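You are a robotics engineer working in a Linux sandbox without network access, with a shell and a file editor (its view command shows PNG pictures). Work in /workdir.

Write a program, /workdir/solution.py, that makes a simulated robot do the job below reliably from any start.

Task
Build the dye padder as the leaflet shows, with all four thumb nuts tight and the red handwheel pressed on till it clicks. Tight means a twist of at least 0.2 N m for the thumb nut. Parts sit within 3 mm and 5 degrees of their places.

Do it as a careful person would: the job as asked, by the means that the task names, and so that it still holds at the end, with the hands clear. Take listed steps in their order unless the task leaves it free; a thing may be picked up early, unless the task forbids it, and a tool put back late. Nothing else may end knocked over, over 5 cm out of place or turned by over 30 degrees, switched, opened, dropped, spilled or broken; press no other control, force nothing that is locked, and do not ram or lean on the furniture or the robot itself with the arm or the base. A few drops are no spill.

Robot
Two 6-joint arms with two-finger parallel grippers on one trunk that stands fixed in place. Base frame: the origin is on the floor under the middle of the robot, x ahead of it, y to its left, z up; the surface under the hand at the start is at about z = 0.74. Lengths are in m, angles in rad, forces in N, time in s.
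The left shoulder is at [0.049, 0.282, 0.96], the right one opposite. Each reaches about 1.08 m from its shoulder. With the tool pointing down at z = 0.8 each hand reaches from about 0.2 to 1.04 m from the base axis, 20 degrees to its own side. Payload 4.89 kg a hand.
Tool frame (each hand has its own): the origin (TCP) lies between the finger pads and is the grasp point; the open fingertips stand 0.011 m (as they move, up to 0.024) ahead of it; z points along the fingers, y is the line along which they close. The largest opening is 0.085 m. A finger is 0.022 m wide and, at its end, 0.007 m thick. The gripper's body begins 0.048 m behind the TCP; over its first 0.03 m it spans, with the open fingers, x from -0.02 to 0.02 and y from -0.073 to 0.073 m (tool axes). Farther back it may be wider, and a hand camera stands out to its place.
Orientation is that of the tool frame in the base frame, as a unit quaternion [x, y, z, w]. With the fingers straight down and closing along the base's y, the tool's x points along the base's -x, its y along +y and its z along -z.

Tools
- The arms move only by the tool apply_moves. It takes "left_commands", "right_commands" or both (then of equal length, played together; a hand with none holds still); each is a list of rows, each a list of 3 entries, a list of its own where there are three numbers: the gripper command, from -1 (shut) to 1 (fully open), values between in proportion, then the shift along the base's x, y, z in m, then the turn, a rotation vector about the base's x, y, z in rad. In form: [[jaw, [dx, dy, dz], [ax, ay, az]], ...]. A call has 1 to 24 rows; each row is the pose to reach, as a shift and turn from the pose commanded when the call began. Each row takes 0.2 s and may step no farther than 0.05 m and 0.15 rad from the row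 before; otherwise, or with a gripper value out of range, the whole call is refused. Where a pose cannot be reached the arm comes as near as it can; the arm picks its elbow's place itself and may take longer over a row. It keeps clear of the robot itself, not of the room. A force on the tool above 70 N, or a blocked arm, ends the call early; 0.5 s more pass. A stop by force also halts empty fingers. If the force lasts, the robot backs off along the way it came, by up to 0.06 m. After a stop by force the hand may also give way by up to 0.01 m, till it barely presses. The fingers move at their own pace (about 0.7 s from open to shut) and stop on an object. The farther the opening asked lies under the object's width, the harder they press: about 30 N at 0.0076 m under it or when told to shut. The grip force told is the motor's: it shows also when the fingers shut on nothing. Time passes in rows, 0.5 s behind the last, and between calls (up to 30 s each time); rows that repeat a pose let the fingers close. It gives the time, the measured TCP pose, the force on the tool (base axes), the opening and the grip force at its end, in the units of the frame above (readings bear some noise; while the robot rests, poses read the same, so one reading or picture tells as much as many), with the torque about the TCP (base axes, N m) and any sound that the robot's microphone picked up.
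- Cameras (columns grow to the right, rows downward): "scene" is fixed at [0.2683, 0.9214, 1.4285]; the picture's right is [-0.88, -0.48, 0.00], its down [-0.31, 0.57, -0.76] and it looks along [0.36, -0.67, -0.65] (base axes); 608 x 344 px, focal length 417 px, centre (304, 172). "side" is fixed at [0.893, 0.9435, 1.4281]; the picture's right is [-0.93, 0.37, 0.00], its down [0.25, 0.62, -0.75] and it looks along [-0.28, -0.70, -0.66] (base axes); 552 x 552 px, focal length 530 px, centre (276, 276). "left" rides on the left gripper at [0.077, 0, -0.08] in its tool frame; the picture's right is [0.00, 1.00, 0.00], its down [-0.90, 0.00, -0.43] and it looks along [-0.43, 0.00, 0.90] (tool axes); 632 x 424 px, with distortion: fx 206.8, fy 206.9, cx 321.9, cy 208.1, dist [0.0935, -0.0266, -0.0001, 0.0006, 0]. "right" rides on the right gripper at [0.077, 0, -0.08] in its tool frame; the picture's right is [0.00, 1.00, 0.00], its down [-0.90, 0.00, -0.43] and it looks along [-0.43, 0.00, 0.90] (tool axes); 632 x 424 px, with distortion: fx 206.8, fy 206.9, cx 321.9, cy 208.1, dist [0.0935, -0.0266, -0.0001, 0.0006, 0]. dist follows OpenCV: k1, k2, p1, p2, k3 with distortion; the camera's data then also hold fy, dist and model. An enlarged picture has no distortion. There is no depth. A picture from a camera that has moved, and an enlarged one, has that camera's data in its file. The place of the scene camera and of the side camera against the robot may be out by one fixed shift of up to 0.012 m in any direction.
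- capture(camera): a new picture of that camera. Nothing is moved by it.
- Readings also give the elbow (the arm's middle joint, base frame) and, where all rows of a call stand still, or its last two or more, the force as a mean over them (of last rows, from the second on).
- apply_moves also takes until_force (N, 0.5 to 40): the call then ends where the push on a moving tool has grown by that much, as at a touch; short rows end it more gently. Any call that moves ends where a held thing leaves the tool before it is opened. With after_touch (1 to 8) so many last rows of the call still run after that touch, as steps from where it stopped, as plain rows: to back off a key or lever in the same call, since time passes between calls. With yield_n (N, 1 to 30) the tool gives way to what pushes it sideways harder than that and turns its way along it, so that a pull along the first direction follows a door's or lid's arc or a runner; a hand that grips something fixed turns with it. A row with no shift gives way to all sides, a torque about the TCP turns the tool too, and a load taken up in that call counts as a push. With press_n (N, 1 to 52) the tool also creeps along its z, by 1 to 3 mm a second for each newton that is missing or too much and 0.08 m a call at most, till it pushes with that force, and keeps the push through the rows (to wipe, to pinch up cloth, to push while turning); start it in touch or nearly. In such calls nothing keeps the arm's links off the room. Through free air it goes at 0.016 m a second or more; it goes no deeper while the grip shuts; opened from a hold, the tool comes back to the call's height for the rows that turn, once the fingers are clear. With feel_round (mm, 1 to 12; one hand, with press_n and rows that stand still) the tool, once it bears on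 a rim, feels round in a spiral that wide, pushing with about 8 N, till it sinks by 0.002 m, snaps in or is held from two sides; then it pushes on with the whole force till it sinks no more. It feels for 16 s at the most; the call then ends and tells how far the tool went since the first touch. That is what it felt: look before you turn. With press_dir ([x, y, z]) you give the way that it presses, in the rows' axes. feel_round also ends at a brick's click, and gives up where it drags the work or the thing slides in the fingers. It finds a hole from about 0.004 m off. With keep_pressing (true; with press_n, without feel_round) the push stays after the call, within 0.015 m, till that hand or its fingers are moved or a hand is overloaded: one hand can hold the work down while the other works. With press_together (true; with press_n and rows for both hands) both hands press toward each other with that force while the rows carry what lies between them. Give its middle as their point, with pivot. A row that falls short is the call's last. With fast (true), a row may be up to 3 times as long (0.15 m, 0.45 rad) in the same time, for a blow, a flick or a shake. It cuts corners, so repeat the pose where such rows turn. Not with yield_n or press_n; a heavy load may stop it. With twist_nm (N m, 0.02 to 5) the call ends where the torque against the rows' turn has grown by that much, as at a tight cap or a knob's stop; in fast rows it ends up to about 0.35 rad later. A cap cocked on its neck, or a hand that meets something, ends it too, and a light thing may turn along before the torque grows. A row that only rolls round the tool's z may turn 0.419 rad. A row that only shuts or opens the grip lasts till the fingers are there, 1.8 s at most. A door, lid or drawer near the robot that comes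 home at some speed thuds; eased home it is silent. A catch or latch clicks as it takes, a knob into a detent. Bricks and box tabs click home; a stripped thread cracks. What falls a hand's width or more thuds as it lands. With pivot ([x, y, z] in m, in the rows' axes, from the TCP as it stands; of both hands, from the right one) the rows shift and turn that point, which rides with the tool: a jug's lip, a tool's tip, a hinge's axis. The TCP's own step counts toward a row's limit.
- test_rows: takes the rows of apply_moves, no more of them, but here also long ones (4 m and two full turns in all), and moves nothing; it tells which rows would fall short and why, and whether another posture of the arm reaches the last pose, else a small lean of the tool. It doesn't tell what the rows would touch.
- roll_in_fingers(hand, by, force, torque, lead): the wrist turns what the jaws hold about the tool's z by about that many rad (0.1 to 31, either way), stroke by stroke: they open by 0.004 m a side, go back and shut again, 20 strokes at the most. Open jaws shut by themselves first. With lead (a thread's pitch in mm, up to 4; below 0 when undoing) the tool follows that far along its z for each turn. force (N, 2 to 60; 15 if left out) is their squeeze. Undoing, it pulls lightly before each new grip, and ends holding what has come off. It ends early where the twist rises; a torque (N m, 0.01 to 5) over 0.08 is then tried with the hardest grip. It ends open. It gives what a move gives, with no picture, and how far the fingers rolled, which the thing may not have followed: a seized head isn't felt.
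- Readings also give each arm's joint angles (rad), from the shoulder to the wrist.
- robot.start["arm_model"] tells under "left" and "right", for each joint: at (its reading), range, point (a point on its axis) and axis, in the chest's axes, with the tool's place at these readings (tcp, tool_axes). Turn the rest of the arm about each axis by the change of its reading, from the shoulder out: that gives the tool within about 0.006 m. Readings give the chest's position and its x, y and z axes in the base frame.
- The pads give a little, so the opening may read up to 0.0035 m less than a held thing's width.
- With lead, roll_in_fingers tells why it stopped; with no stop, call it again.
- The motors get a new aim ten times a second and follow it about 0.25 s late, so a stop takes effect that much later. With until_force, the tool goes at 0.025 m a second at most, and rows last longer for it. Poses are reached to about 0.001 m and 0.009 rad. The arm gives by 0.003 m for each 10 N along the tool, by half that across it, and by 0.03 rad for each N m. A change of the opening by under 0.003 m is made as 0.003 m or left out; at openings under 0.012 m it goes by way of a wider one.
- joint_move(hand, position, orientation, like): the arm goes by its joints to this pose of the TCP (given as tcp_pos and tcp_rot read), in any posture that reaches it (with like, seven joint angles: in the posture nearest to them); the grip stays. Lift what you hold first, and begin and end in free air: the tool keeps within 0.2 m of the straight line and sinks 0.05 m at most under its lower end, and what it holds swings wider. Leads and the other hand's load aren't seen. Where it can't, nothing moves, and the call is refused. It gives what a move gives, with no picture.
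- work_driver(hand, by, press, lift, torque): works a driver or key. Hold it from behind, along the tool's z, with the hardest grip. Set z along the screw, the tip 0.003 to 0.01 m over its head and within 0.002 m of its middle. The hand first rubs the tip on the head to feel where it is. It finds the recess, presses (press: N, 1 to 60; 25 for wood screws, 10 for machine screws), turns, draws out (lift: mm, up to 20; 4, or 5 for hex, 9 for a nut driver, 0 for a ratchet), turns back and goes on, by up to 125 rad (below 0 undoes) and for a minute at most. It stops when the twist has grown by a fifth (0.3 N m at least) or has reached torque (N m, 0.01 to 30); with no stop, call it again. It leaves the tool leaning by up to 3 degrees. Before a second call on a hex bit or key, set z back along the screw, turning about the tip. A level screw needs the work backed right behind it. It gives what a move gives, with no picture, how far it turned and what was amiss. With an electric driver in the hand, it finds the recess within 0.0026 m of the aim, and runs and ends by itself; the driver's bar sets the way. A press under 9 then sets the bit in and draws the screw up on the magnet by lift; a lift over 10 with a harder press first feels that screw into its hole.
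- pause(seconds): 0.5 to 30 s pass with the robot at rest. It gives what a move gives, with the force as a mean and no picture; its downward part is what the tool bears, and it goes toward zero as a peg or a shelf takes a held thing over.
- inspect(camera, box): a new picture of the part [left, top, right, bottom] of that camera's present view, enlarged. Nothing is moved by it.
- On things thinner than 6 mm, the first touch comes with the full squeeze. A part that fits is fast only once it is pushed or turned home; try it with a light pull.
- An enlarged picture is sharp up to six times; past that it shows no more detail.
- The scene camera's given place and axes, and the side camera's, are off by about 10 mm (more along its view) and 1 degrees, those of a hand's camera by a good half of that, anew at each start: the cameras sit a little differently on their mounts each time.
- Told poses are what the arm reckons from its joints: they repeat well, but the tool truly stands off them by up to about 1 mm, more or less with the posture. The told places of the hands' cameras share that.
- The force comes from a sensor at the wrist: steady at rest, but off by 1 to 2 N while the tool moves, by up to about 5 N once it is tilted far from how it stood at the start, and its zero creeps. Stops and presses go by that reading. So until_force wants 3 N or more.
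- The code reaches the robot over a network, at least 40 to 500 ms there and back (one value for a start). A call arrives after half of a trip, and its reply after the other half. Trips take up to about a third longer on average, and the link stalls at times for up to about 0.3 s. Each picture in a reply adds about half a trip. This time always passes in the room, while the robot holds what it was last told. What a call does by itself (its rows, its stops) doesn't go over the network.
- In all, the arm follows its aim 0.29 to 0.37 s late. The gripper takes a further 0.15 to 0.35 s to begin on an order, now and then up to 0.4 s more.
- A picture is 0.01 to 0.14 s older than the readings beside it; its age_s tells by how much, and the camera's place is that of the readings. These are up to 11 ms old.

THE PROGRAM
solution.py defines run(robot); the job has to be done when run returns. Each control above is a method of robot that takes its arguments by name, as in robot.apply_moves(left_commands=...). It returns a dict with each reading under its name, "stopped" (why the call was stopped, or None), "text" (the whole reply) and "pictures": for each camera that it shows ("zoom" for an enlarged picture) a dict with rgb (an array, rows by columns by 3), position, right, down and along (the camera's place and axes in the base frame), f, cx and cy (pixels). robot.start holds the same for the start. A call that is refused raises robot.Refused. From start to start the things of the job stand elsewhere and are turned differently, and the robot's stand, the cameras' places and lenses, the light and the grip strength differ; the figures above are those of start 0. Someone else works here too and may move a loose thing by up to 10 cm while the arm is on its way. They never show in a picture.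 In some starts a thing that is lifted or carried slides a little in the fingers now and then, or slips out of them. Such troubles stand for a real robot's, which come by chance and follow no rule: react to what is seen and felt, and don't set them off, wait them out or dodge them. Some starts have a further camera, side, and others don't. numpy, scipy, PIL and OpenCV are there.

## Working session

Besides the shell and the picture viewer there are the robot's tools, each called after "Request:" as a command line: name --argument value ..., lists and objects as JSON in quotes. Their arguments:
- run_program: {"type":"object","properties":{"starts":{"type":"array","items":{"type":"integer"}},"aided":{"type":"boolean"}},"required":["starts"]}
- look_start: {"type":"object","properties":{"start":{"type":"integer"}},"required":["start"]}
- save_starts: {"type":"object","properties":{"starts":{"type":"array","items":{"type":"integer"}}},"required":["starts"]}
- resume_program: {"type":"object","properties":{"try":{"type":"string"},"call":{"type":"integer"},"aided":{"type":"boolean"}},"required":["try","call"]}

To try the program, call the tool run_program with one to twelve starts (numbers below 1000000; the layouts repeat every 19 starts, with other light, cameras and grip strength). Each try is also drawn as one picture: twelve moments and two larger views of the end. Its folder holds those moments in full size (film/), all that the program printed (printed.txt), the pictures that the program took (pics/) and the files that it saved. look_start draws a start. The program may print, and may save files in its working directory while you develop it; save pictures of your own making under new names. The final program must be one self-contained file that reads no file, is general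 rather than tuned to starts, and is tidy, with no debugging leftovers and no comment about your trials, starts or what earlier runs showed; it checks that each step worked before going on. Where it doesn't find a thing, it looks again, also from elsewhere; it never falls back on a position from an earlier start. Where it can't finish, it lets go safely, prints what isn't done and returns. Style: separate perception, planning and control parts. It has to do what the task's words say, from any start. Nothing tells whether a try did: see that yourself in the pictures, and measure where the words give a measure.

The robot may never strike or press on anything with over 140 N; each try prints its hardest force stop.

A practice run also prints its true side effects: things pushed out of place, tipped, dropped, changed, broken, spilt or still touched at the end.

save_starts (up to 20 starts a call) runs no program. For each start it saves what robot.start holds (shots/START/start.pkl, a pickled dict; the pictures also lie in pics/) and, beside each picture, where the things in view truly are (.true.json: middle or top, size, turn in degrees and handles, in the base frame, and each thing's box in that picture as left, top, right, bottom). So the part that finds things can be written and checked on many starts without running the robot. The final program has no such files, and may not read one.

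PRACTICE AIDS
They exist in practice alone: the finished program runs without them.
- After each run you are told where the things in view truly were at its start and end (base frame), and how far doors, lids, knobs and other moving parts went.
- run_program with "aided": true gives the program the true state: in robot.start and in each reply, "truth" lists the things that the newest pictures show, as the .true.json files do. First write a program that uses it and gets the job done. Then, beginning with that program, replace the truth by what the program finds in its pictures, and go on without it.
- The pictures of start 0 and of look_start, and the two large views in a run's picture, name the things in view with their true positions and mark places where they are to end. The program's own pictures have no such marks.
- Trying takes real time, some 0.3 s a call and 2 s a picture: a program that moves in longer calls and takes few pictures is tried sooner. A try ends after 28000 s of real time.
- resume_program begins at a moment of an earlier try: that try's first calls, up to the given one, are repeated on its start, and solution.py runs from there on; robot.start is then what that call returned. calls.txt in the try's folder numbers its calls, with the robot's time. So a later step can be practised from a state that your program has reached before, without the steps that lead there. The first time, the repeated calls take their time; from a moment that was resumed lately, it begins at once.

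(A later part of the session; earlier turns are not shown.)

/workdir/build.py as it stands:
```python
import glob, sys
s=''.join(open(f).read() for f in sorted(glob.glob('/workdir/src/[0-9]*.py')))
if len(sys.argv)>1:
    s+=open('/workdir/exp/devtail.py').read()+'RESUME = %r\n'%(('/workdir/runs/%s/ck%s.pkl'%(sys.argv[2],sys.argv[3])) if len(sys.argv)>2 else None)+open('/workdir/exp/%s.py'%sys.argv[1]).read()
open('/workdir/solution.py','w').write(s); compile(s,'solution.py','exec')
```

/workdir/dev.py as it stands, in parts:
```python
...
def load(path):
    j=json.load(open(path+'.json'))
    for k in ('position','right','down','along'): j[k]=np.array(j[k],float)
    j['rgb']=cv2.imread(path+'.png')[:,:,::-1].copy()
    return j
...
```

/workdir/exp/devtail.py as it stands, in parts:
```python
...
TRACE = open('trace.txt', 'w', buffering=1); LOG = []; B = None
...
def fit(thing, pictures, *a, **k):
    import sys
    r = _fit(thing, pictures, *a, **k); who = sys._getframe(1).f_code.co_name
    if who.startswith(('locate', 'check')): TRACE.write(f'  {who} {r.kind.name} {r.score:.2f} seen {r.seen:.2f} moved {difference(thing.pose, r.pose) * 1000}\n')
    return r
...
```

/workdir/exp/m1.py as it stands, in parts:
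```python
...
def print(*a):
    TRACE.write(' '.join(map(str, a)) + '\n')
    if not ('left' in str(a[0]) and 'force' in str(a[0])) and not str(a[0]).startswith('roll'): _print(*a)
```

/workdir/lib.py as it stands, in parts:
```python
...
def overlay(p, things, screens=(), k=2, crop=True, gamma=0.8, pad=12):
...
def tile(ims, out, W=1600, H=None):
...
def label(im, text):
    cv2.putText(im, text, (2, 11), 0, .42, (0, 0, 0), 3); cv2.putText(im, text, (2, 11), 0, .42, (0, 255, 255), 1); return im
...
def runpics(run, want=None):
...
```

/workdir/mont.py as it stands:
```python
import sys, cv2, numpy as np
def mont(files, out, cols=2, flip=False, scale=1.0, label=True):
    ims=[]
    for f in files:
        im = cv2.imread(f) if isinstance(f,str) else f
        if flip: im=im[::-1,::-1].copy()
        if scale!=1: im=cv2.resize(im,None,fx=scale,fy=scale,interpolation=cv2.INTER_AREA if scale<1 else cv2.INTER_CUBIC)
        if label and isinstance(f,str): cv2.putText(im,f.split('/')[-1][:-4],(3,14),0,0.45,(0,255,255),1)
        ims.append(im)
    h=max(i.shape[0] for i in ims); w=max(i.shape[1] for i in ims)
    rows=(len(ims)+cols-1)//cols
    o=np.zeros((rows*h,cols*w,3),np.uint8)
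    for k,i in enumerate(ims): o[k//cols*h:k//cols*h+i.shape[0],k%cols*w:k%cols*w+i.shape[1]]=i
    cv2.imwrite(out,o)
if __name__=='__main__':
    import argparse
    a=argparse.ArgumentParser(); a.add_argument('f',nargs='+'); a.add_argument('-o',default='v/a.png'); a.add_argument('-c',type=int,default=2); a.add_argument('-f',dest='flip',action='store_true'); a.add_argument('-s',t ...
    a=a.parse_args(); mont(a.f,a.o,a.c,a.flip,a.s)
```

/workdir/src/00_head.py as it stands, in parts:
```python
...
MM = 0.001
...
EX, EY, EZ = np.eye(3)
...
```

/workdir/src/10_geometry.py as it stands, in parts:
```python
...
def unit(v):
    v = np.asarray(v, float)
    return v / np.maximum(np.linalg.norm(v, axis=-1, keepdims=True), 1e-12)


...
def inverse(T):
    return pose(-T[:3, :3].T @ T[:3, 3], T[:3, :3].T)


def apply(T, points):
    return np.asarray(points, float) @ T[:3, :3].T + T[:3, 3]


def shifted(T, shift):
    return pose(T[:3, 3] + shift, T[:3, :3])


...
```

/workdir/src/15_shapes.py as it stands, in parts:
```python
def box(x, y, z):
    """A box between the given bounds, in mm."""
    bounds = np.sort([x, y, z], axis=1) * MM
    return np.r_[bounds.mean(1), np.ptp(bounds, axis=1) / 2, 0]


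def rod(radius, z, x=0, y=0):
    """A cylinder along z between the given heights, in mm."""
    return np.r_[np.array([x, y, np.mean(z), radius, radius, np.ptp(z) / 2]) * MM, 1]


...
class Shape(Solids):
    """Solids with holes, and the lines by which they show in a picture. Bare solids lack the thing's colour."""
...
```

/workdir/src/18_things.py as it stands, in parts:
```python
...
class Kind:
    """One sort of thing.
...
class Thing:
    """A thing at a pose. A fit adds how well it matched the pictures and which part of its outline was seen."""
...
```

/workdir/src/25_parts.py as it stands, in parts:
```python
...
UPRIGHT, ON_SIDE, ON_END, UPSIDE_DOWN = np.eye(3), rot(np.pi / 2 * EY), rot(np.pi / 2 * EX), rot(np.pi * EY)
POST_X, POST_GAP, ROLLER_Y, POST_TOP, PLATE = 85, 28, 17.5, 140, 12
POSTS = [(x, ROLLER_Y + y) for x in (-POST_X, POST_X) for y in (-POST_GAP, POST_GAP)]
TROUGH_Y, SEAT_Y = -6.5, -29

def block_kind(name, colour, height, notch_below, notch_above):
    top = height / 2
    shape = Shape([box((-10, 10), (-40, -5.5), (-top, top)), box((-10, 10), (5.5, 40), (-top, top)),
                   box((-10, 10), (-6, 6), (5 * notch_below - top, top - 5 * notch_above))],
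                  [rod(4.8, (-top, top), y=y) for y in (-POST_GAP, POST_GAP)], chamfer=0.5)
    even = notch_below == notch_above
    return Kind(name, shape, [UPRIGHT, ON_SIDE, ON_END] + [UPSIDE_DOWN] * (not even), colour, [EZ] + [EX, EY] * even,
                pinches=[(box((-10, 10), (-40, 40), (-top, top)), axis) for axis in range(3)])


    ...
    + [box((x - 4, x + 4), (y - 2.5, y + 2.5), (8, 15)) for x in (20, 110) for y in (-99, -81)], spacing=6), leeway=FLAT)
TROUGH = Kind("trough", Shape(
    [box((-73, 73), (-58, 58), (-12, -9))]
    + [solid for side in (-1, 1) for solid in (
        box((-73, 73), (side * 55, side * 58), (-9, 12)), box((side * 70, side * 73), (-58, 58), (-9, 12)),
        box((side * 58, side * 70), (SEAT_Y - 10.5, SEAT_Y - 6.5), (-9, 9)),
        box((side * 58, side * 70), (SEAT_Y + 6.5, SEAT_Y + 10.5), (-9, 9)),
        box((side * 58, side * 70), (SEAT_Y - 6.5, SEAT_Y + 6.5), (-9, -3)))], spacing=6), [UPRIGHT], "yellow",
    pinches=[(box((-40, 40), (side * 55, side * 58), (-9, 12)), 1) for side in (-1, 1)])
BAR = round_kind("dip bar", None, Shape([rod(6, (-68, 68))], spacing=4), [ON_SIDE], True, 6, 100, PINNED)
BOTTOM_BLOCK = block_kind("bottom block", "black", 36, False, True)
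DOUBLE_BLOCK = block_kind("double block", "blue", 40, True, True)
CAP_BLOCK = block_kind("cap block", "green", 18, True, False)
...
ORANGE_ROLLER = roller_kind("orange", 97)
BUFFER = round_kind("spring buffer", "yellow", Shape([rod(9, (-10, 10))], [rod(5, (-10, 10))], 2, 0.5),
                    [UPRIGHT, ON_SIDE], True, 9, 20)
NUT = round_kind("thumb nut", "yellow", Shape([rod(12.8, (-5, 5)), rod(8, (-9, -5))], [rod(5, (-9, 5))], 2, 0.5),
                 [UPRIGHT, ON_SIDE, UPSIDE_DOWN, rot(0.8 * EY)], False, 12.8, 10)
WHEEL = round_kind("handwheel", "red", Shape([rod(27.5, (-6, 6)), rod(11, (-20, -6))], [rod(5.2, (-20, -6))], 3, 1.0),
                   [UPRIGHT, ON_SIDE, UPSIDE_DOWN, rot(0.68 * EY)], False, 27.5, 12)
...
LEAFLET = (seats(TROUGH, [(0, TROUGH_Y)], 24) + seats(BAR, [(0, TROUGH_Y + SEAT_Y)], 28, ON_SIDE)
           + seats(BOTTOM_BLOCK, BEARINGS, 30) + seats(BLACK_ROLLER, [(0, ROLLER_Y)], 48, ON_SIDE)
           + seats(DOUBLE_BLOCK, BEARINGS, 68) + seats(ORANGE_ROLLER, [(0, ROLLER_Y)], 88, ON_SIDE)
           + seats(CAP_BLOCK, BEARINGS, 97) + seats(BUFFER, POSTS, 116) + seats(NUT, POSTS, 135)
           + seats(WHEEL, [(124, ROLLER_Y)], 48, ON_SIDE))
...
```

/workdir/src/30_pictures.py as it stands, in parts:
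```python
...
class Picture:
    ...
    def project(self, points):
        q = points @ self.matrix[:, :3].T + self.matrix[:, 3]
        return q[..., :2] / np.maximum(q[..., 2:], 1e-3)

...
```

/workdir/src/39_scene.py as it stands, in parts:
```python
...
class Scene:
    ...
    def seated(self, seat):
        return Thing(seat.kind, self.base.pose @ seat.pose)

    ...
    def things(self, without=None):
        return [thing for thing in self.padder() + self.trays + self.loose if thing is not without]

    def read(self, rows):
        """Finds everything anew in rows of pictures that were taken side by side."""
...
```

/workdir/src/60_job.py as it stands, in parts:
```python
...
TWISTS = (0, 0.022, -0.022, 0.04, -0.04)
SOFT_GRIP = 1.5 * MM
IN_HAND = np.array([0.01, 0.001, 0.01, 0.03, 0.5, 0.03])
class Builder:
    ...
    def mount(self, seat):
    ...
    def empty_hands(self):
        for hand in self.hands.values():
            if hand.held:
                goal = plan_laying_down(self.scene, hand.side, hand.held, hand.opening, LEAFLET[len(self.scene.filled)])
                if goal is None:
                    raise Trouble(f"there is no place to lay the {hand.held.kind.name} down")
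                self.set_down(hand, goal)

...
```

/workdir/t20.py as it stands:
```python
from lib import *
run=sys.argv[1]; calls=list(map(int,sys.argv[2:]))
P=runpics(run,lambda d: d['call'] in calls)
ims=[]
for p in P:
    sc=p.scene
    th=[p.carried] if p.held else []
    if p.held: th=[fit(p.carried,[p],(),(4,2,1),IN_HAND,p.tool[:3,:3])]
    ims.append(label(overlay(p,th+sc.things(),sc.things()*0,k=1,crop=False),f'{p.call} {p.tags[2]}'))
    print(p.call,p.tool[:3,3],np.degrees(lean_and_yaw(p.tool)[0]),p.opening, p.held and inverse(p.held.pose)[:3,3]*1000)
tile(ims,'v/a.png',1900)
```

```bash
cd /workdir; cat > tr.sh <<'E'
#!/bin/bash
# tr.sh RUN FROM TO : compact trace
awk -v a=$2 -v b=$3 '/^[0-9]+ /{n=$1} n>=a && n<=b' runs/$1/trace.txt | grep -v " inspect " | sed -e 's/apply_moves //; s/real [0-9.]* //; s/\[\] //; s/'"\['until_force'\]"'/uf/; s/, /,/g' | cut -c1-${4:-170}
E
chmod +x tr.sh; ./tr.sh 016_start5 449 472; python t20.py 016_start5 456 457 470 >/dev/null
```

```text
449 right 1 t=720.9 F[0.1,0.0,0.0] M[0.0,0.01,-0.01] w0.0257 g0.0 p[0.6914,0.0672,0.8281]  
450 right 11 t=723.9 F[0.2,0.2,-0.3] M[-0.03,0.03,-0.01] w0.0257 g0.0 p[0.6021,0.0916,0.8183]  
451 right 14 uf t=727.4 F[0.2,-0.1,0.5] M[0.01,0.03,0.01] w0.0257 g0.1 p[0.6021,0.0916,0.7789]  
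452 right 1 t=728.8 F[0.2,-0.1,0.3] M[0.0,0.02,0.0] w0.017 g1.6 p[0.6021,0.0915,0.7789]  
453 right 6 t=730.7 F[0.1,0.1,-0.3] M[-0.03,0.0,-0.03] w0.017 g1.6 p[0.6019,0.0914,0.8183]  
454 right 20 t=735.5 F[0.3,0.0,0.1] M[0.0,0.02,0.0] w0.017 g1.8 p[0.4911,0.2622,0.9272]  
  locate_held spring buffer 0.80 seen 0.60 moved [  1.    1.    0.1 -25.   15.3   0. ]
  locate_base base 0.76 seen 0.40 moved [-0.5 -0.7 -0.1  0.1  0.1  3.5]
457 right 2 t=737.1 F[-0.1,0.4,0.2] M[-0.05,-0.02,0.01] w0.017 g1.8 p[0.489,0.2594,0.9232]  
  locate_held spring buffer 0.79 seen 0.60 moved [-0.  -0.1 -0.   0.6 -3.1  0. ]
  locate_base base 0.76 seen 0.37 moved [ 0.1  0.2 -0.1  0.1  0.2  0. ]
460 right 2 t=738.6 F[0.2,-0.1,0.2] M[0.01,0.03,0.0] w0.017 g2.0 p[0.4892,0.2597,0.9173]  
461 right 2 t=739.8 F[0.0,0.1,0.3] M[-0.02,0.0,0.0] w0.017 g1.6 p[0.4892,0.2597,0.9174]  
462 right 8 uf t=742.1 F[0.7,0.0,0.3] M[0.01,0.01,-0.01] w0.017 g2.2 p[0.4894,0.2598,0.9061]  
463 right 6 uf t=744.1 F[-0.3,0.1,0.5] M[-0.01,-0.09,0.01] w0.017 g3.0 p[0.4893,0.2595,0.8839]  
464 right 8 uf t=746.4 F[-0.2,0.0,3.4] M[-0.05,0.02,0.0] w0.017 g2.6 p[0.4892,0.2593,0.874]  
465 right 1 t=747.8 F[0.2,-0.2,0.4] M[0.03,0.01,-0.01] w0.0251 g0.1 p[0.489,0.2594,0.8729]  
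466 right 4 t=749.4 F[0.3,-0.1,-0.3] M[0.0,0.02,-0.02] w0.0251 g0.0 p[0.4889,0.2592,0.9134]  
467 right 1 t=751.3 F[0.3,-0.3,-0.3] M[0.04,0.03,-0.02] w0.0853 g0.1 p[0.4889,0.2591,0.9134]  
468 right 4 t=752.8 F[0.3,-0.3,0.1] M[0.02,0.04,-0.01] w0.0849 g0.0 p[0.4821,0.3513,0.9237]  
470 right 3 t=754.4 F[0.6,0.2,0.0] M[-0.04,0.07,-0.01] w0.0849 g0.2 p[0.4932,0.2639,0.9222]  
472 right 3 t=755.9 F[-0.1,0.1,0.4] M[-0.01,-0.02,-0.02] w0.0849 g0.0 p[0.5823,0.2632,0.9237]  
```

```bash
cd /workdir; cat > exp/m2.py <<'E'
def main(b):
    for n in (10, 14, 18):
        try: b.mount(LEAFLET[n])
        except Trouble as e: print('TROUBLE', b.robot.n, e); TRACE.write(traceback.format_exc()); b.empty_hands()
E
sed -i 's/^SOFT_GRIP = 1.5/SOFT_GRIP = 1.9/' src/60_job.py; python build.py m2 013_start5 442
```

```text
(no output)
```

Request:
resume_program --try "013_start5" --call 442

```text
start 5: the program ran to its end; ended at 978 s after 79 calls; force stops 0; side effects: none; picture: runs/017_start5/film.png
truly, at the start (base frame, m): padder base middle [0.721, 0.337, 0.81], turned -174.0 degrees; dye trough middle [0.783, 0.626, 0.76], turned -89.0 degrees; dip bar middle [0.738, 0.509, 0.754], turned 89.0 degrees; bottom bearing block middle [0.768, 0.105, 0.766], turned -90.0 degrees; bottom bearing block middle [0.768, 0.055, 0.766], turned -90.0 degrees; double bearing block middle [0.768, 0.005, 0.768], turned -90.0 degrees; double bearing block middle [0.794, -0.096, 0.768], turned 164.0 degrees; cap bearing block middle [0.684, -0.095, 0.757], turned -96.0 degrees; cap bearing block middle [0.731, -0.172, 0.755], turned 17.0 degrees; black roller middle [0.633, 0.59, 0.77], turned 179.0 degrees; orange roller middle [0.566, 0.602, 0.77], turned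 179.0 degrees; spring buffer middle [0.581, -0.047, 0.758], turned 166.0 degrees; spring buffer middle [0.602, 0.091, 0.758], turned -176.0 degrees; spring buffer middle [0.693, 0.142, 0.749], turned 1.0 degrees; spring buffer middle [0.531, -0.005, 0.749], turned 92.0 degrees; thumb nut middle [0.697, 0.064, 0.755], turned 42.0 degrees
truly, at the end (base frame, m): padder base middle [0.436, 0.196, 0.81], turned -137.0 degrees; dye trough middle [0.432, 0.201, 0.764], turned -137.0 degrees; dip bar middle [0.411, 0.222, 0.768], turned 133.0 degrees; bottom bearing block middle [0.511, 0.241, 0.77], turned -137.0 degrees; bottom bearing block middle [0.386, 0.125, 0.77], turned -137.0 degrees; double bearing block middle [0.386, 0.125, 0.808], turned -137.0 degrees; double bearing block middle [0.51, 0.241, 0.808], turned -137.0 degrees; cap bearing block middle [0.386, 0.125, 0.837], turned -137.0 degrees; cap bearing block middle [0.51, 0.241, 0.837], turned 43.0 degrees; black roller middle [0.441, 0.176, 0.788], turned 133.0 degrees; orange roller middle [0.449, 0.184, 0.828], turned 133.0 degrees; spring buffer middle [0.581, -0.047, 0.758], turned 166.0 degrees; spring buffer middle [0.491, 0.262, 0.856], turned -80.0 degrees; spring buffer middle [0.693, 0.142, 0.749], turned 1.0 degrees; spring buffer middle [0.531, -0.005, 0.749], turned 92.0 degrees; thumb nut middle [0.697, 0.064, 0.755], turned 42.0 degrees
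spring buffer: left 20.9 force [-0.4  0.   0.3]
spring buffer: left -7.0 force after round
spring buffer: left -7.0 force [ 0.5 -0.4  0.8]
thumb nut: left 9.0 force [-0.9 -1.   5.5]
roll: left 3.2 ['t: 858.5', 'fingers rolled: 18.5', 'strokes: 7']
roll: left 1.0 ['t: 922.8', 'fingers rolled: 15.708', 'strokes: 6']
TROUBLE 513 the base is no longer where it was seen
calls 521 real 613
```

```bash
cd /workdir; ./tr.sh 017_start5 452 521 250 | grep -v "^  File\|^    "; grep -i -E "nut|wheel" runs/017_start5/*.txt -l
```

```text
452 right 1 t=729.1 F[0.0,-0.5,0.6] M[0.06,0.01,-0.01] w0.0167 g4.2 p[0.6017,0.0902,0.7791]  
453 right 6 t=731.0 F[0.1,0.2,0.0] M[-0.03,0.01,-0.02] w0.0167 g4.7 p[0.602,0.0905,0.8192]  
454 right 19 t=735.6 F[0.6,0.3,0.3] M[-0.04,0.07,0.0] w0.0167 g4.6 p[0.4909,0.2613,0.9278]  
  locate_held spring buffer 0.79 seen 0.60 moved [  0.9   0.6  -1.  -33.7  25.6  -0.2]
  locate_base base 0.76 seen 0.39 moved [-0.5 -0.5 -0.1  0.1  0.2  3.3]
457 right 2 t=737.2 F[0.1,-0.4,0.3] M[0.05,0.01,0.0] w0.0167 g4.4 p[0.4896,0.2604,0.9184]  
458 right 2 t=738.4 F[-0.1,-0.5,0.1] M[0.07,-0.02,-0.01] w0.0167 g4.3 p[0.4887,0.26,0.9184]  
459 right 8 uf t=740.7 F[0.3,0.1,3.3] M[0.0,-0.03,0.0] w0.0177 g5.6 p[0.4892,0.2599,0.9095]  
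460 right 6 uf t=742.3 F[-0.4,0.0,0.3] M[0.0,-0.08,-0.01] w0.017 g6.0 p[0.4896,0.2596,0.8988]  TOUCH
461 right 2 ['press_n','feel_round','press_dir'] t=752.8 F[0.5,-0.4,0.8] M[-0.01,0.04,-0.01] w0.017 g5.1 p[0.4893,0.2583,0.8708] {'stopped': 'stopped in row 2 (right hand): it sank and bears again,or is held from two sides; the commanded pose is now 
462 right 1 t=754.1 F[-0.1,-0.3,0.1] M[0.03,-0.01,-0.01] w0.0251 g0.0 p[0.4893,0.2583,0.8708]  
463 right 4 t=755.6 F[-0.2,-0.3,-0.4] M[0.03,-0.03,-0.02] w0.0251 g0.2 p[0.4893,0.2584,0.9111]  
464 right 1 t=757.6 F[-0.5,-0.3,-0.5] M[0.04,-0.08,-0.03] w0.0853 g0.0 p[0.4893,0.2584,0.911]  
465 right 4 t=759.2 F[0.5,-0.5,0.0] M[0.06,0.05,-0.02] w0.0853 g0.1 p[0.4823,0.3521,0.9239]  
467 right 3 t=760.8 F[0.1,0.5,0.2] M[-0.09,0.01,-0.01] w0.0853 g0.2 p[0.4936,0.2636,0.9221]  
469 right 3 t=762.4 F[0.7,0.5,-0.1] M[-0.09,0.1,0.0] w0.0853 g0.1 p[0.5816,0.2632,0.9234]  
471 right 10 t=765.3 F[0.3,0.4,0.7] M[-0.07,0.05,0.0] w0.0853 g0.0 p[0.7224,-0.0716,0.826]  
473 right 3 t=766.9 F[0.5,0.7,0.3] M[-0.12,0.08,-0.01] w0.0853 g0.0 p[0.6777,-0.1497,0.8223]  
475 right 4 t=768.6 F[-0.5,0.3,0.2] M[-0.07,-0.09,-0.01] w0.0853 g0.1 p[0.7505,-0.2037,0.8258]  
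477 right 1 t=771.1 F[-0.7,0.1,0.1] M[-0.04,-0.12,-0.01] w0.0341 g0.1 p[0.7505,-0.2038,0.8257]  
478 right 12 t=774.3 F[0.4,-0.1,0.6] M[0.02,0.02,0.0] w0.0341 g0.1 p[0.6747,-0.1489,0.8163]  
479 right 14 uf t=777.9 F[0.5,0.6,0.5] M[-0.1,0.07,0.0] w0.0341 g0.1 p[0.6755,-0.1504,0.7755]  
480 right 1 t=779.5 F[0.7,0.4,0.5] M[-0.06,0.11,0.0] w0.0257 g40.2 p[0.6755,-0.1503,0.7754]  
481 right 6 t=781.4 F[0.6,0.4,-0.5] M[-0.07,0.08,-0.02] w0.0257 g40.5 p[0.6755,-0.1504,0.8155]  
482 right 23 t=786.8 F[0.7,-0.5,-0.2] M[0.06,0.06,0.0] w0.0257 g40.5 p[0.4903,0.2614,0.9241]  
  locate_held thumb nut 0.80 seen 0.90 moved [ 1.1  1.1 -1.9 -9.9  2.  -0.1]
  locate_base base 0.75 seen 0.36 moved [ 0.3 -0.3 -0.1  0.2  0.5 -1.6]
485 right 2 t=788.4 F[0.6,0.1,0.0] M[-0.03,0.08,0.0] w0.0257 g40.9 p[0.4899,0.2591,0.916]  
486 right 2 t=789.5 F[0.7,0.3,0.0] M[-0.04,0.09,-0.01] w0.0257 g41.1 p[0.4893,0.2601,0.9159]  
487 right 8 uf t=791.9 F[-0.5,-0.5,3.1] M[-0.03,-0.01,0.0] w0.0257 g40.5 p[0.4896,0.2599,0.9077]  
488 right 1 uf t=792.8 F[-0.9,-1.0,5.5] M[-0.05,0.02,0.0] w0.0257 g40.4 p[0.4896,0.26,0.9077]  
489 roll_in_fingers right 0 ['hand','by','force','torque','lead'] t=858.5 F[0.0,0.6,-0.1] M[-0.09,-0.01,-0.02] w0.0381 g0.0 p[0.4907,0.2618,0.8987] {'fingers rolled': 18.5,'strokes': 7} 
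490 roll_in_fingers right 0 ['hand','by','force','torque','lead'] t=922.8 F[0.6,0.1,-0.1] M[-0.01,0.07,-0.01] w0.0384 g0.0 p[0.4908,0.2617,0.8965] {'fingers rolled': 15.708,'strokes': 6} 
491 right 1 t=924.2 F[0.8,-0.2,0.3] M[0.02,0.11,-0.01] w0.0465 g0.0 p[0.4908,0.2617,0.8965]  
492 right 3 t=925.5 F[0.4,0.2,-0.1] M[-0.03,0.05,-0.03] w0.0465 g0.0 p[0.4906,0.2617,0.9172]  
493 right 1 t=927.1 F[0.1,0.5,-0.8] M[-0.08,0.01,-0.04] w0.0853 g0.0 p[0.4906,0.2617,0.9173]  
494 right 24 t=932.7 F[-1.2,-1.9,-0.5] M[0.28,-0.15,-0.02] w0.0853 g0.1 p[0.4636,0.3312,0.9606]  
496 right 3 t=934.2 F[-0.9,-0.9,0.1] M[0.11,-0.07,-0.04] w0.0853 g0.0 p[0.4768,0.2455,0.9377]  
498 right 4 t=936.0 F[-1.3,-1.7,0.1] M[0.22,-0.16,-0.03] w0.0853 g0.1 p[0.5644,0.241,0.9606]  
500 right 9 t=938.7 F[-0.1,0.4,0.3] M[-0.08,-0.01,-0.01] w0.0853 g0.1 p[0.6052,-0.0947,0.8436]  
502 right 4 t=940.5 F[0.6,0.3,0.1] M[-0.04,0.1,-0.01] w0.0853 g0.2 p[0.556,-0.1799,0.8405]  
504 right 4 t=942.2 F[0.1,0.4,0.3] M[-0.07,0.02,-0.01] w0.0853 g0.0 p[0.6359,-0.2411,0.8435]  
506 right 1 t=944.1 F[0.0,0.3,0.2] M[-0.06,0.0,-0.02] w0.0632 g0.1 p[0.6358,-0.2409,0.8436]  
507 right 23 t=949.5 F[1.4,-2.2,2.6] M[0.49,0.07,-0.04] w0.0632 g0.1 p[0.5618,-0.1471,0.7913]  
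508 right 14 uf t=953.1 F[1.5,-2.0,3.0] M[0.51,0.08,-0.06] w0.0632 g0.1 p[0.5608,-0.1781,0.7664]  
509 right 1 t=955.5 F[2.1,-1.6,2.4] M[0.4,0.13,-0.12] w0.0549 g41.0 p[0.5607,-0.1781,0.7664]  
510 right 6 t=957.4 F[2.3,-1.8,1.7] M[0.41,0.14,-0.16] w0.0549 g41.0 p[0.5605,-0.1785,0.8064]  
511 right 18 t=961.9 F[0.3,-0.1,0.0] M[0.0,0.04,0.0] w0.0549 g40.5 p[0.332,0.0744,0.7945]  
  locate_held handwheel 0.76 seen 0.96 moved [ 0.1 -0.3 -0.5 -9.4 10.3  8.7]
  locate_base base 0.00 seen 0.00 moved [0. 0. 0. 0. 0. 0.]
Traceback (most recent call last):
<run_path>.Trouble: the base is no longer where it was seen
514 right 24 t=967.9 F[-3.9,-1.3,0.4] M[0.05,-0.34,-0.48] w0.0549 g40.9 p[0.3901,-0.0561,0.8081]  
515 right 1 t=968.9 F[-3.8,-1.2,0.5] M[0.02,-0.33,-0.48] w0.0549 g40.9 p[0.39,-0.0561,0.808]  
  locate_held handwheel 0.77 seen 0.96 moved [-0.  -0.3 -0.5  5.8 -1.8  1.4]
517 right 2 t=970.2 F[-3.9,-1.2,0.5] M[0.03,-0.34,-0.49] w0.0549 g40.7 p[0.39,-0.0561,0.808]  
518 right 9 uf t=972.8 F[-3.1,-1.5,0.3] M[0.09,-0.29,-0.38] w0.0549 g40.8 p[0.3897,-0.0558,0.7739]  
519 right 6 uf t=974.7 F[-3.4,-1.4,0.2] M[0.09,-0.32,-0.42] w0.0549 g40.7 p[0.3897,-0.0557,0.7665]  
520 right 1 t=976.2 F[-3.3,-1.2,0.1] M[0.11,-0.3,-0.4] w0.0632 g0.0 p[0.3897,-0.0556,0.7668]  
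521 right 4 t=977.8 F[-3.0,-1.4,0.1] M[0.14,-0.29,-0.4] w0.0632 g0.1 p[0.3899,-0.0557,0.8062]  
runs/017_start5/printed.txt
runs/017_start5/trace.txt
```

View /workdir/runs/017_start5/film.png

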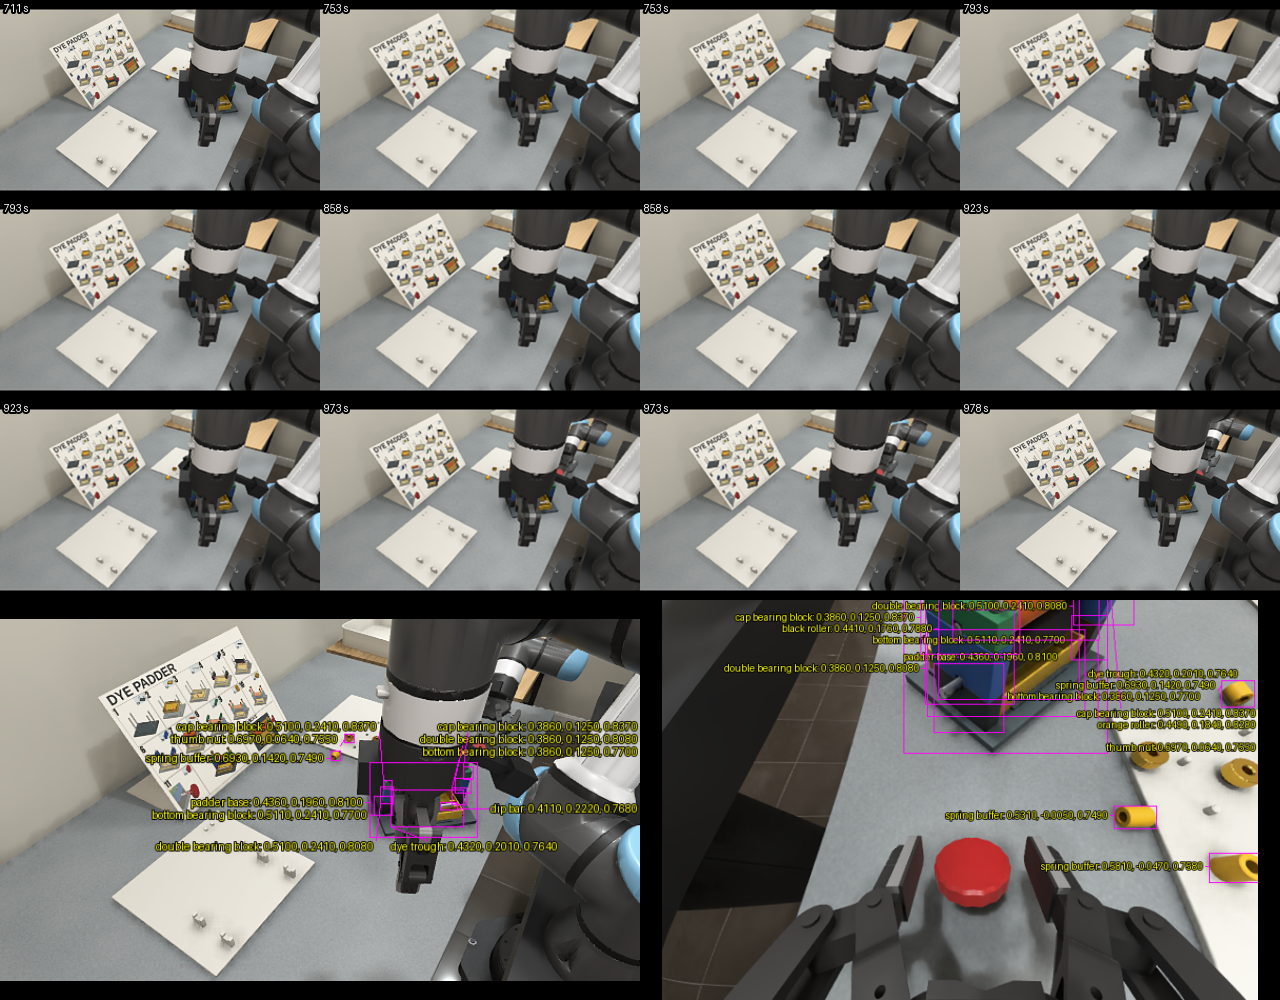

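```bash
cd /workdir; cat > t23.py <<'E'
from lib import *
P=runpics('017_start5',lambda d: d['call'] in (495,497,499,483,512)); sc=P[0].scene
Q=[p for p in P if p.call in (495,497,499)]
nut=Q[0].scene.seated(LEAFLET[14]); best=max((fit(Thing(NUT,shifted(nut.pose,z*MM*EZ)),Q) for z in (0,4,8,12)),key=lambda t:t.score)
print(best.score,(inverse(Q[0].scene.base.pose)@best.pose)[:3,2:].T*1000)
tile([label(overlay(p,[best] if p in Q else [p.carried],k=1,crop=False),str(p.call)) for p in P],'v/a.png',1900)
E
python t23.py
```

```text
0.8399527927689054 [[-30.43   4.09 999.53]
 [-85.48 -10.72 135.99]]
```

View /workdir/v/a.png

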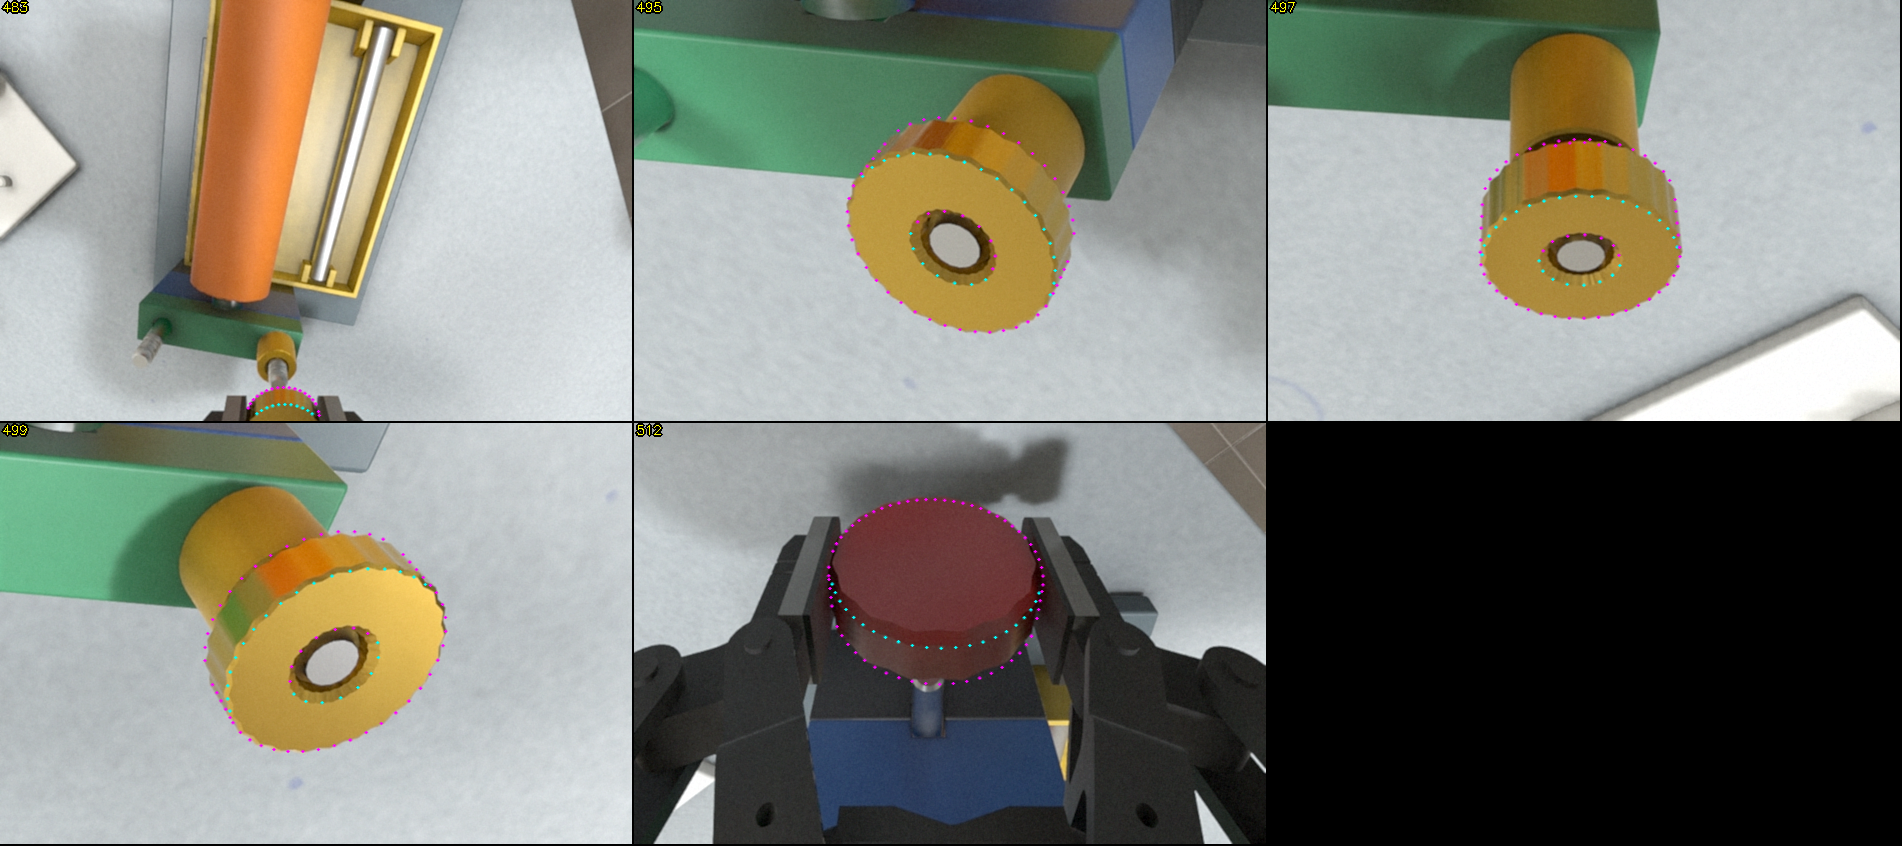

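```bash
cd /workdir; cat > t24.py <<'E'
from lib import *
import collections
R=collections.defaultdict(list)
for run in sorted(glob.glob('runs/01[3-9]_*')+glob.glob('runs/0[2-9][0-9]_*')):
    run=run[5:]
    if not glob.glob(f'runs/{run}/pics.pkl'): continue
    last=-99
    for p in runpics(run,lambda d: d['tags'][1]=='locate_held'):
        first=p.call-last>12; last=p.call
        if not first: continue
        c=p.carried; h=fit(c,[p],(),(4,2,1),IN_HAND,p.tool[:3,:3]); d=(h.position-c.position); s=unit(c.position-p.eye)
        R[c.kind.name].append((d@s*1000,d@np.cross(s,p.tool[:3,1])*1000,d@p.tool[:3,1]*1000,h.score,run[4:]))
for k,v in R.items(): print(k,' | '.join('%.1f %.1f %.1f'%x[:3] for x in v))
E
python t24.py
```

```text
trough 2.0 -1.1 0.5 | 0.8 -2.4 -0.3 | 2.6 -1.8 -0.2 | 2.4 -1.9 -0.3 | 0.4 -0.3 0.0 | 3.1 -0.7 -0.4
dip bar -0.6 1.4 0.2 | -1.5 0.5 0.1 | -1.3 0.1 0.1 | -1.4 1.3 0.1 | -1.3 0.1 -0.3 | -1.3 0.8 -0.1
bottom block 0.4 0.2 -0.2 | 0.8 0.2 0.1 | 0.9 0.2 0.0 | -0.3 -1.1 -0.0 | -0.5 -0.0 -0.1 | 3.0 -3.5 0.2 | 0.4 -0.1 0.0 | 0.2 -0.2 0.0 | 1.0 -0.1 0.1 | 0.8 -0.5 0.0 | 1.5 -2.1 0.2 | 1.0 -0.7 -0.1 | 0.3 -0.5 -0.2 | 0.5 -0.7 -0.0 | 0.2 0.8 -0.1
black roller -0.5 0.9 -0.1 | 1.2 1.3 -0.0
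double block 0.3 -0.0 -0.1 | 0.6 0.1 0.1 | 2.3 2.0 -0.1 | 0.4 0.2 -0.1
orange roller -1.0 -0.3 -0.2 | -0.3 0.6 -0.1
cap block 1.5 -0.2 -0.1 | 0.4 -0.4 -0.1 | -8.0 -0.3 0.1 | 2.4 -0.9 -0.1 | 1.5 -0.1 -0.2 | 1.2 0.0 -0.3
spring buffer 2.3 0.7 0.1 | -2.7 0.0 -0.0 | 3.3 0.2 0.0 | 3.2 -0.4 0.1 | 0.8 1.1 -0.3 | 0.7 0.6 -0.4 | 1.3 0.2 -0.4
thumb nut 2.4 -0.1 -0.2
handwheel 0.3 -0.5 -0.3
```

```bash
cd /workdir; cat > t25.py <<'E'
from lib import *
import collections, itertools
def groups(kindname):
    out=[]
    for run in sorted(glob.glob('runs/01[3-9]_*')+glob.glob('runs/0[2-9][0-9]_*')):
        run=run[5:]
        if not glob.glob(f'runs/{run}/pics.pkl'): continue
        P=runpics(run,lambda d: d['tags'][1:3] in (['look_closely','locate'],['look_closely','mount'])); G=[]
        for p in P:
            if G and p.call-G[-1][-1].call<=2 and len(G[-1])<3: G[-1].append(p)
            else: G.append([p])
        for g in G:
            if len(g)<3: continue
            sc=g[0].scene
            cands=sc.loose if g[0].tags[2]=='locate' else [t for t in (sc.seated(s) for s in LEAFLET)]
            if not cands: continue
            t=min(cands,key=lambda t:sum(np.linalg.norm(p.project(apply(t.pose,t.kind.shape.middle))-[316,210]) for p in g))
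            if t.kind.name!=kindname: continue
            scr=sc.things(t) if g[0].tags[2]=='locate' else [o for o in sc.things() if np.linalg.norm(o.position-t.position)>1e-6]
            f=fit(t,g,scr,(6,3,1.5,1))
            if f.score>0.55: out.append((g,f,scr))
    return out
def search(name,make,p0,steps,most=8):
    G=groups(name); G=G[::max(1,len(G)//most)]; print(name,len(G))
    def sc(p):
        k=make(*p); return np.mean([fit(Thing(k,f.pose),g,scr,(1,.7)).score for g,f,scr in G])
    p=np.array(p0,float); best=sc(p); print(' start',round(best,3),p)
    for scale in (1,.5,.5):
        for i in range(len(p)):
            for sgn in (1,-1):
                while steps[i]:
                    q=p.copy(); q[i]+=sgn*steps[i]*scale; s=sc(q)
                    if s>best+3e-4: p,best=q,s
                    else: break
    print(' end',round(best,3),p,flush=True)
def K(old,shape): return Kind(old.name,shape,old.rests,old.colour)
def blk(old,nb,na):
    return lambda w,l,t,n,d,r,c:K(old,Shape([box((-w,w),(-l,-n),(-t,t)),box((-w,w),(n,l),(-t,t)),box((-w,w),(-n-.5,n+.5),(d*nb-t,t-d*na))],[rod(r,(-t,t),y=y) for y in (-28,28)],chamfer=c))
J={'nut':lambda:search('thumb nut',lambda r,h,r2,h2,r3,c:K(NUT,Shape([rod(r,(-h,5)),rod(r2,(-h2,-h))],[rod(r3,(-h2,5))],2,c)),[12.8,5,8,9,5,.5],[.2]*6),
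'buffer':lambda:search('spring buffer',lambda r,h,r3,c:K(BUFFER,Shape([rod(r,(-h,h))],[rod(r3,(-h,h))],2,c)),[9,10,5,.5],[.2]*4),
'wheel':lambda:search('handwheel',lambda r,h,r2,h2,c:K(WHEEL,Shape([rod(r,(-h,6)),rod(r2,(-h2,-h))],[rod(5.2,(-h2,-h))],3,c)),[27.5,6,11,20,1],[.3]*5),
'bottom':lambda:search('bottom block',blk(BOTTOM_BLOCK,0,1),[10,40,18,5.5,5,4.8,.5],[.2]*7),
'double':lambda:search('double block',blk(DOUBLE_BLOCK,1,1),[10,40,20,5.5,5,4.8,.5],[.2]*7),
'cap':lambda:search('cap block',blk(CAP_BLOCK,1,0),[10,40,9,5.5,5,4.8,.5],[.2]*7),
'bar':lambda:search('dip bar',lambda r,h,c:K(BAR,Shape([rod(r,(-h,h))],spacing=4,chamfer=c)),[6,68,0],[.2]*3),
'trough':lambda:search('trough',lambda x,y,h,w,fl,a,b,s1,s2,top,seat,c:K(TROUGH,Shape([box((-x,x),(-y,y),(-12,fl))]+[o for s in (-1,1) for o in (box((-x,x),(s*(y-w),s*y),(fl,h)),box((s*(x-w),s*x),(-y,y),(fl,h)),box((s*a,s*(x-w)),(b-s2,b-s1),(fl,top)),box((s*a,s*(x-w)),(b+s1,b+s2),(fl,top)),box((s*a,s*(x-w)),(b-s1,b+s1),(fl,seat)))],spacing=6,chamfer=c)),[73,58,12,3,-9,58,-29,6.5,10.5,9,-3,0],[.4]*12,5),
}
if __name__=='__main__':
    for a in sys.argv[1:]: J[a]()
E
(python t25.py nut buffer wheel bar trough > v/m1.txt 2>&1 &) ; python t25.py bottom double cap; sleep 60; cat v/m1.txt
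```

```text
bottom block 10
 start 0.835 [10.  40.  18.   5.5  5.   4.8  0.5]
 end 0.857 [ 9.9 39.8 17.9  5.5  5.2  4.6  0.5]
double block 8
 start 0.821 [10.  40.  20.   5.5  5.   4.8  0.5]
 end 0.836 [ 9.9 39.9 20.1  5.4  5.1  4.6  0.5]
cap block 9
 start 0.855 [10.  40.   9.   5.5  5.   4.8  0.5]
 end 0.878 [ 9.8 39.8  8.9  5.5  5.   4.6  0.3]
thumb nut 2
 start 0.826 [12.8  5.   8.   9.   5.   0.5]
 end 0.859 [12.7  4.7  8.4  9.   5.   0.5]
spring buffer 15
 start 0.807 [ 9.  10.   5.   0.5]
 end 0.822 [ 9.  10.1  5.3  0.5]
handwheel 1
 start 0.726 [27.5  6.  11.  20.   1. ]
 end 0.785 [27.5   5.25 11.6  20.    0.85]
dip bar 11
 start 0.833 [ 6. 68.  0.]
 end 0.842 [ 6.  67.6  0.1]
trough 7
 start 0.797 [ 73.   58.   12.    3.   -9.   58.  -29.    6.5  10.5   9.   -3.    0. ]
 end 0.9 [ 73.   58.   10.2   2.8  -8.8  58.2 -29.8   6.7  10.5   7.2  -3.8  -0.4]
```

```bash
cd /workdir; cat > ed.py <<'E'
def sub(f, a, b, n=1):
    f='/workdir/src/'+f if '/' not in f else f
    s=open(f).read(); assert s.count(a)==n,(f,a,s.count(a)); open(f,'w').write(s.replace(a,b))
def cut(f, a, b, new):
    f='/workdir/src/'+f if '/' not in f else f
    s=open(f).read(); i=s.index(a); j=s.index(b,i) if b else len(s); open(f,'w').write(s[:i]+new+s[j:])
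E
python - <<'E'
from ed import *
P='25_parts.py'
cut(P,'    top = height / 2','    even = notch','''    top, side = height / 2, (-9.9, 9.9)
    shape = Shape([box(side, (-39.85, -5.5), (-top, top)), box(side, (5.5, 39.85), (-top, top)),
                   box(side, (-6, 6), (5.1 * notch_below - top, top - 5.1 * notch_above))],
                  [rod(4.6, (-top, top), y=y) for y in (-POST_GAP, POST_GAP)], chamfer=0.5)
''')
sub(P,'TROUGH_Y, SEAT_Y = -6.5, -29','TROUGH_Y, SEAT_Y = -6.5, -29.7')
cut(P,'TROUGH = Kind(','BAR = ','''TROUGH = Kind("trough", Shape(
    [box((-66, 66), (-51, 51), (-12, -10)), box((-73, 73), (-58, 58), (-10.2, -7))]
    + [solid for side in (-1, 1) for solid in (
        box((-73, 73), (side * 55.2, side * 58), (-7, 12)), box((side * 70.2, side * 73), (-58, 58), (-7, 12)),
        box((side * 58, side * 70.2), (SEAT_Y - 10.5, SEAT_Y - 6.6), (-7, 9)),
        box((side * 58, side * 70.2), (SEAT_Y + 6.6, SEAT_Y + 10.5), (-7, 9)),
        box((side * 58, side * 70.2), (SEAT_Y - 6.6, SEAT_Y + 6.6), (-7, -2)))], spacing=6), [UPRIGHT], "yellow",
    pinches=[(box((-40, 40), (side * 55, side * 58), (-7, 12)), 1) for side in (-1, 1)])
''')
sub(P,'rod(6, (-68, 68))','rod(6, (-67.7, 67.7))')
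sub(P,'[rod(5, (-10, 10))], 2, 0.5)','[rod(5.3, (-10, 10))], 2, 0.5)')
sub(P,'[rod(12.8, (-5, 5)), rod(8, (-9, -5))]','[rod(12.7, (-4.7, 5)), rod(8.3, (-9, -4.7))]')
sub(P,'[rod(27.5, (-6, 6)), rod(11, (-20, -6))]','[rod(27.5, (-5.3, 6)), rod(11.5, (-20, -5.3))]')
E
python t24.py; python - <<'E'
import json
for t in json.load(open('/workdir/shots/2/pics/000_scene.true.json'))['things']: print(t['name'],t['size'],end='; ')
E
```

```text
trough 1.3 -0.6 0.4 | -0.8 -1.3 -0.0 | 0.5 -0.4 0.2 | 0.8 -0.9 0.1 | -0.2 0.1 -0.0 | 1.1 0.7 -0.1
dip bar -0.9 1.2 0.3 | -1.7 0.4 0.1 | -1.5 -0.0 0.1 | -0.8 1.0 0.1 | -1.6 -0.0 -0.3 | -1.5 0.6 -0.1
bottom block 0.0 0.2 -0.1 | 0.5 0.2 0.1 | 0.6 0.2 0.1 | -0.8 -1.1 0.0 | -1.0 -0.0 -0.1 | 2.7 -3.5 0.2 | -0.1 -0.2 0.0 | -0.5 -0.2 0.0 | 0.3 -0.1 0.1 | 0.3 -0.5 -0.0 | 0.2 -2.2 0.2 | 0.6 -0.9 -0.1 | -0.4 -0.6 -0.2 | -0.1 -0.7 -0.0 | -0.3 0.8 -0.0
black roller -0.5 0.9 -0.1 | 1.2 1.3 -0.0
double block -0.3 -0.1 -0.1 | -0.1 -0.0 0.1 | 1.9 2.0 -0.1 | -0.1 0.2 -0.1
orange roller -1.0 -0.3 -0.2 | -0.3 0.6 -0.1
cap block 1.2 -0.4 -0.0 | -0.0 -0.4 -0.0 | -8.2 -0.3 0.2 | 2.4 -1.0 -0.1 | 0.8 -0.1 -0.4 | 0.8 -0.0 -0.2
spring buffer 2.8 0.7 0.1 | -2.4 0.0 0.0 | 3.2 0.2 0.2 | 3.1 -0.4 0.2 | 1.0 1.1 -0.3 | 1.0 0.6 -0.3 | 1.6 0.1 -0.3
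thumb nut 1.1 -0.2 -0.3
handwheel -0.1 -0.5 -0.4
padder base [0.206, 0.155, 0.14]; dye trough [0.146, 0.116, 0.024]; dip bar [0.012, 0.012, 0.136]; bottom bearing block [0.02, 0.08, 0.036]; bottom bearing block [0.02, 0.08, 0.036]; double bearing block [0.02, 0.08, 0.04]; double bearing block [0.02, 0.08, 0.04]; cap bearing block [0.02, 0.08, 0.018]; cap bearing block [0.02, 0.08, 0.018]; black roller [0.04, 0.04, 0.215]; orange roller [0.04, 0.04, 0.194]; spring buffer [0.018, 0.018, 0.02]; spring buffer [0.018, 0.018, 0.02]; spring buffer [0.018, 0.018, 0.02]; spring buffer [0.018, 0.018, 0.02]; thumb nut [0.026, 0.026, 0.014]; 
```

```bash
cd /workdir; head -3 runs/017_start5/calls.txt; tail -2 runs/017_start5/calls.txt; cat > solution.py <<'E'
import numpy as np, time
np.set_printoptions(precision=2, suppress=True, linewidth=200)
def run(robot):
    H = 'right'; p0 = np.array(robot.start[H + '_tcp_pos']); T = [time.time()]
    def show(tag, r):
        print(tag, r['t'], '%.0f' % (time.time() - T[0]), (np.array(r[H + '_tcp_pos']) - p0) * 1000, r[H + '_ft_force'], r[H + '_moment'], r[H + '_gripper_width'], r[H + '_grasp_force'], (r['stopped'] or '')[:90], {k: v for k, v in r.items() if not k.startswith(('left', 'right', 'chest')) and k not in ('t', 'text', 'pictures', 'stopped', 'truth')} or ''); T[0] = time.time()
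        return r
    def mv(tag, rows, **k): return show(tag, robot.apply_moves(right_commands=rows, **k))
    r = robot.start; print([(k, v) for k, v in r.items() if 'allow' in k])
    turn = 2.6
    for s in range(10):
        n = int(turn / 0.41) + 1
        r = mv('turn', [[-1, [0, 0, -1.25e-3 * turn / 6.283 * (i + 1) / n], [0, 0, -turn * (i + 1) / n]] for i in range(n)], twist_nm=0.15)
        if r['stopped']: print(r['stopped']); break
        mv('open', [[-0.2, [0, 0, 0], [0, 0, 0]]])
        turn = 5.2; n = 13
        mv('back', [[-0.2, [0, 0, 0], [0, 0, turn * (i + 1) / n]] for i in range(n)] + [[-1, [0, 0, 0], [0, 0, turn]]] * 2)
    r = show('roll', robot.roll_in_fingers(hand=H, by=10, force=30, torque=0.3, lead=1.25))
    print([t for t in r.get('truth', []) if 'nut' in t['name']])
    r = show('roll', robot.roll_in_fingers(hand=H, by=10, force=30, torque=0.3, lead=1.25))
E
```

```text
1 3.4 s apply_moves
2 5.1 s apply_moves
3 5.2 s inspect
520 976.2 s apply_moves
521 977.8 s apply_moves
```

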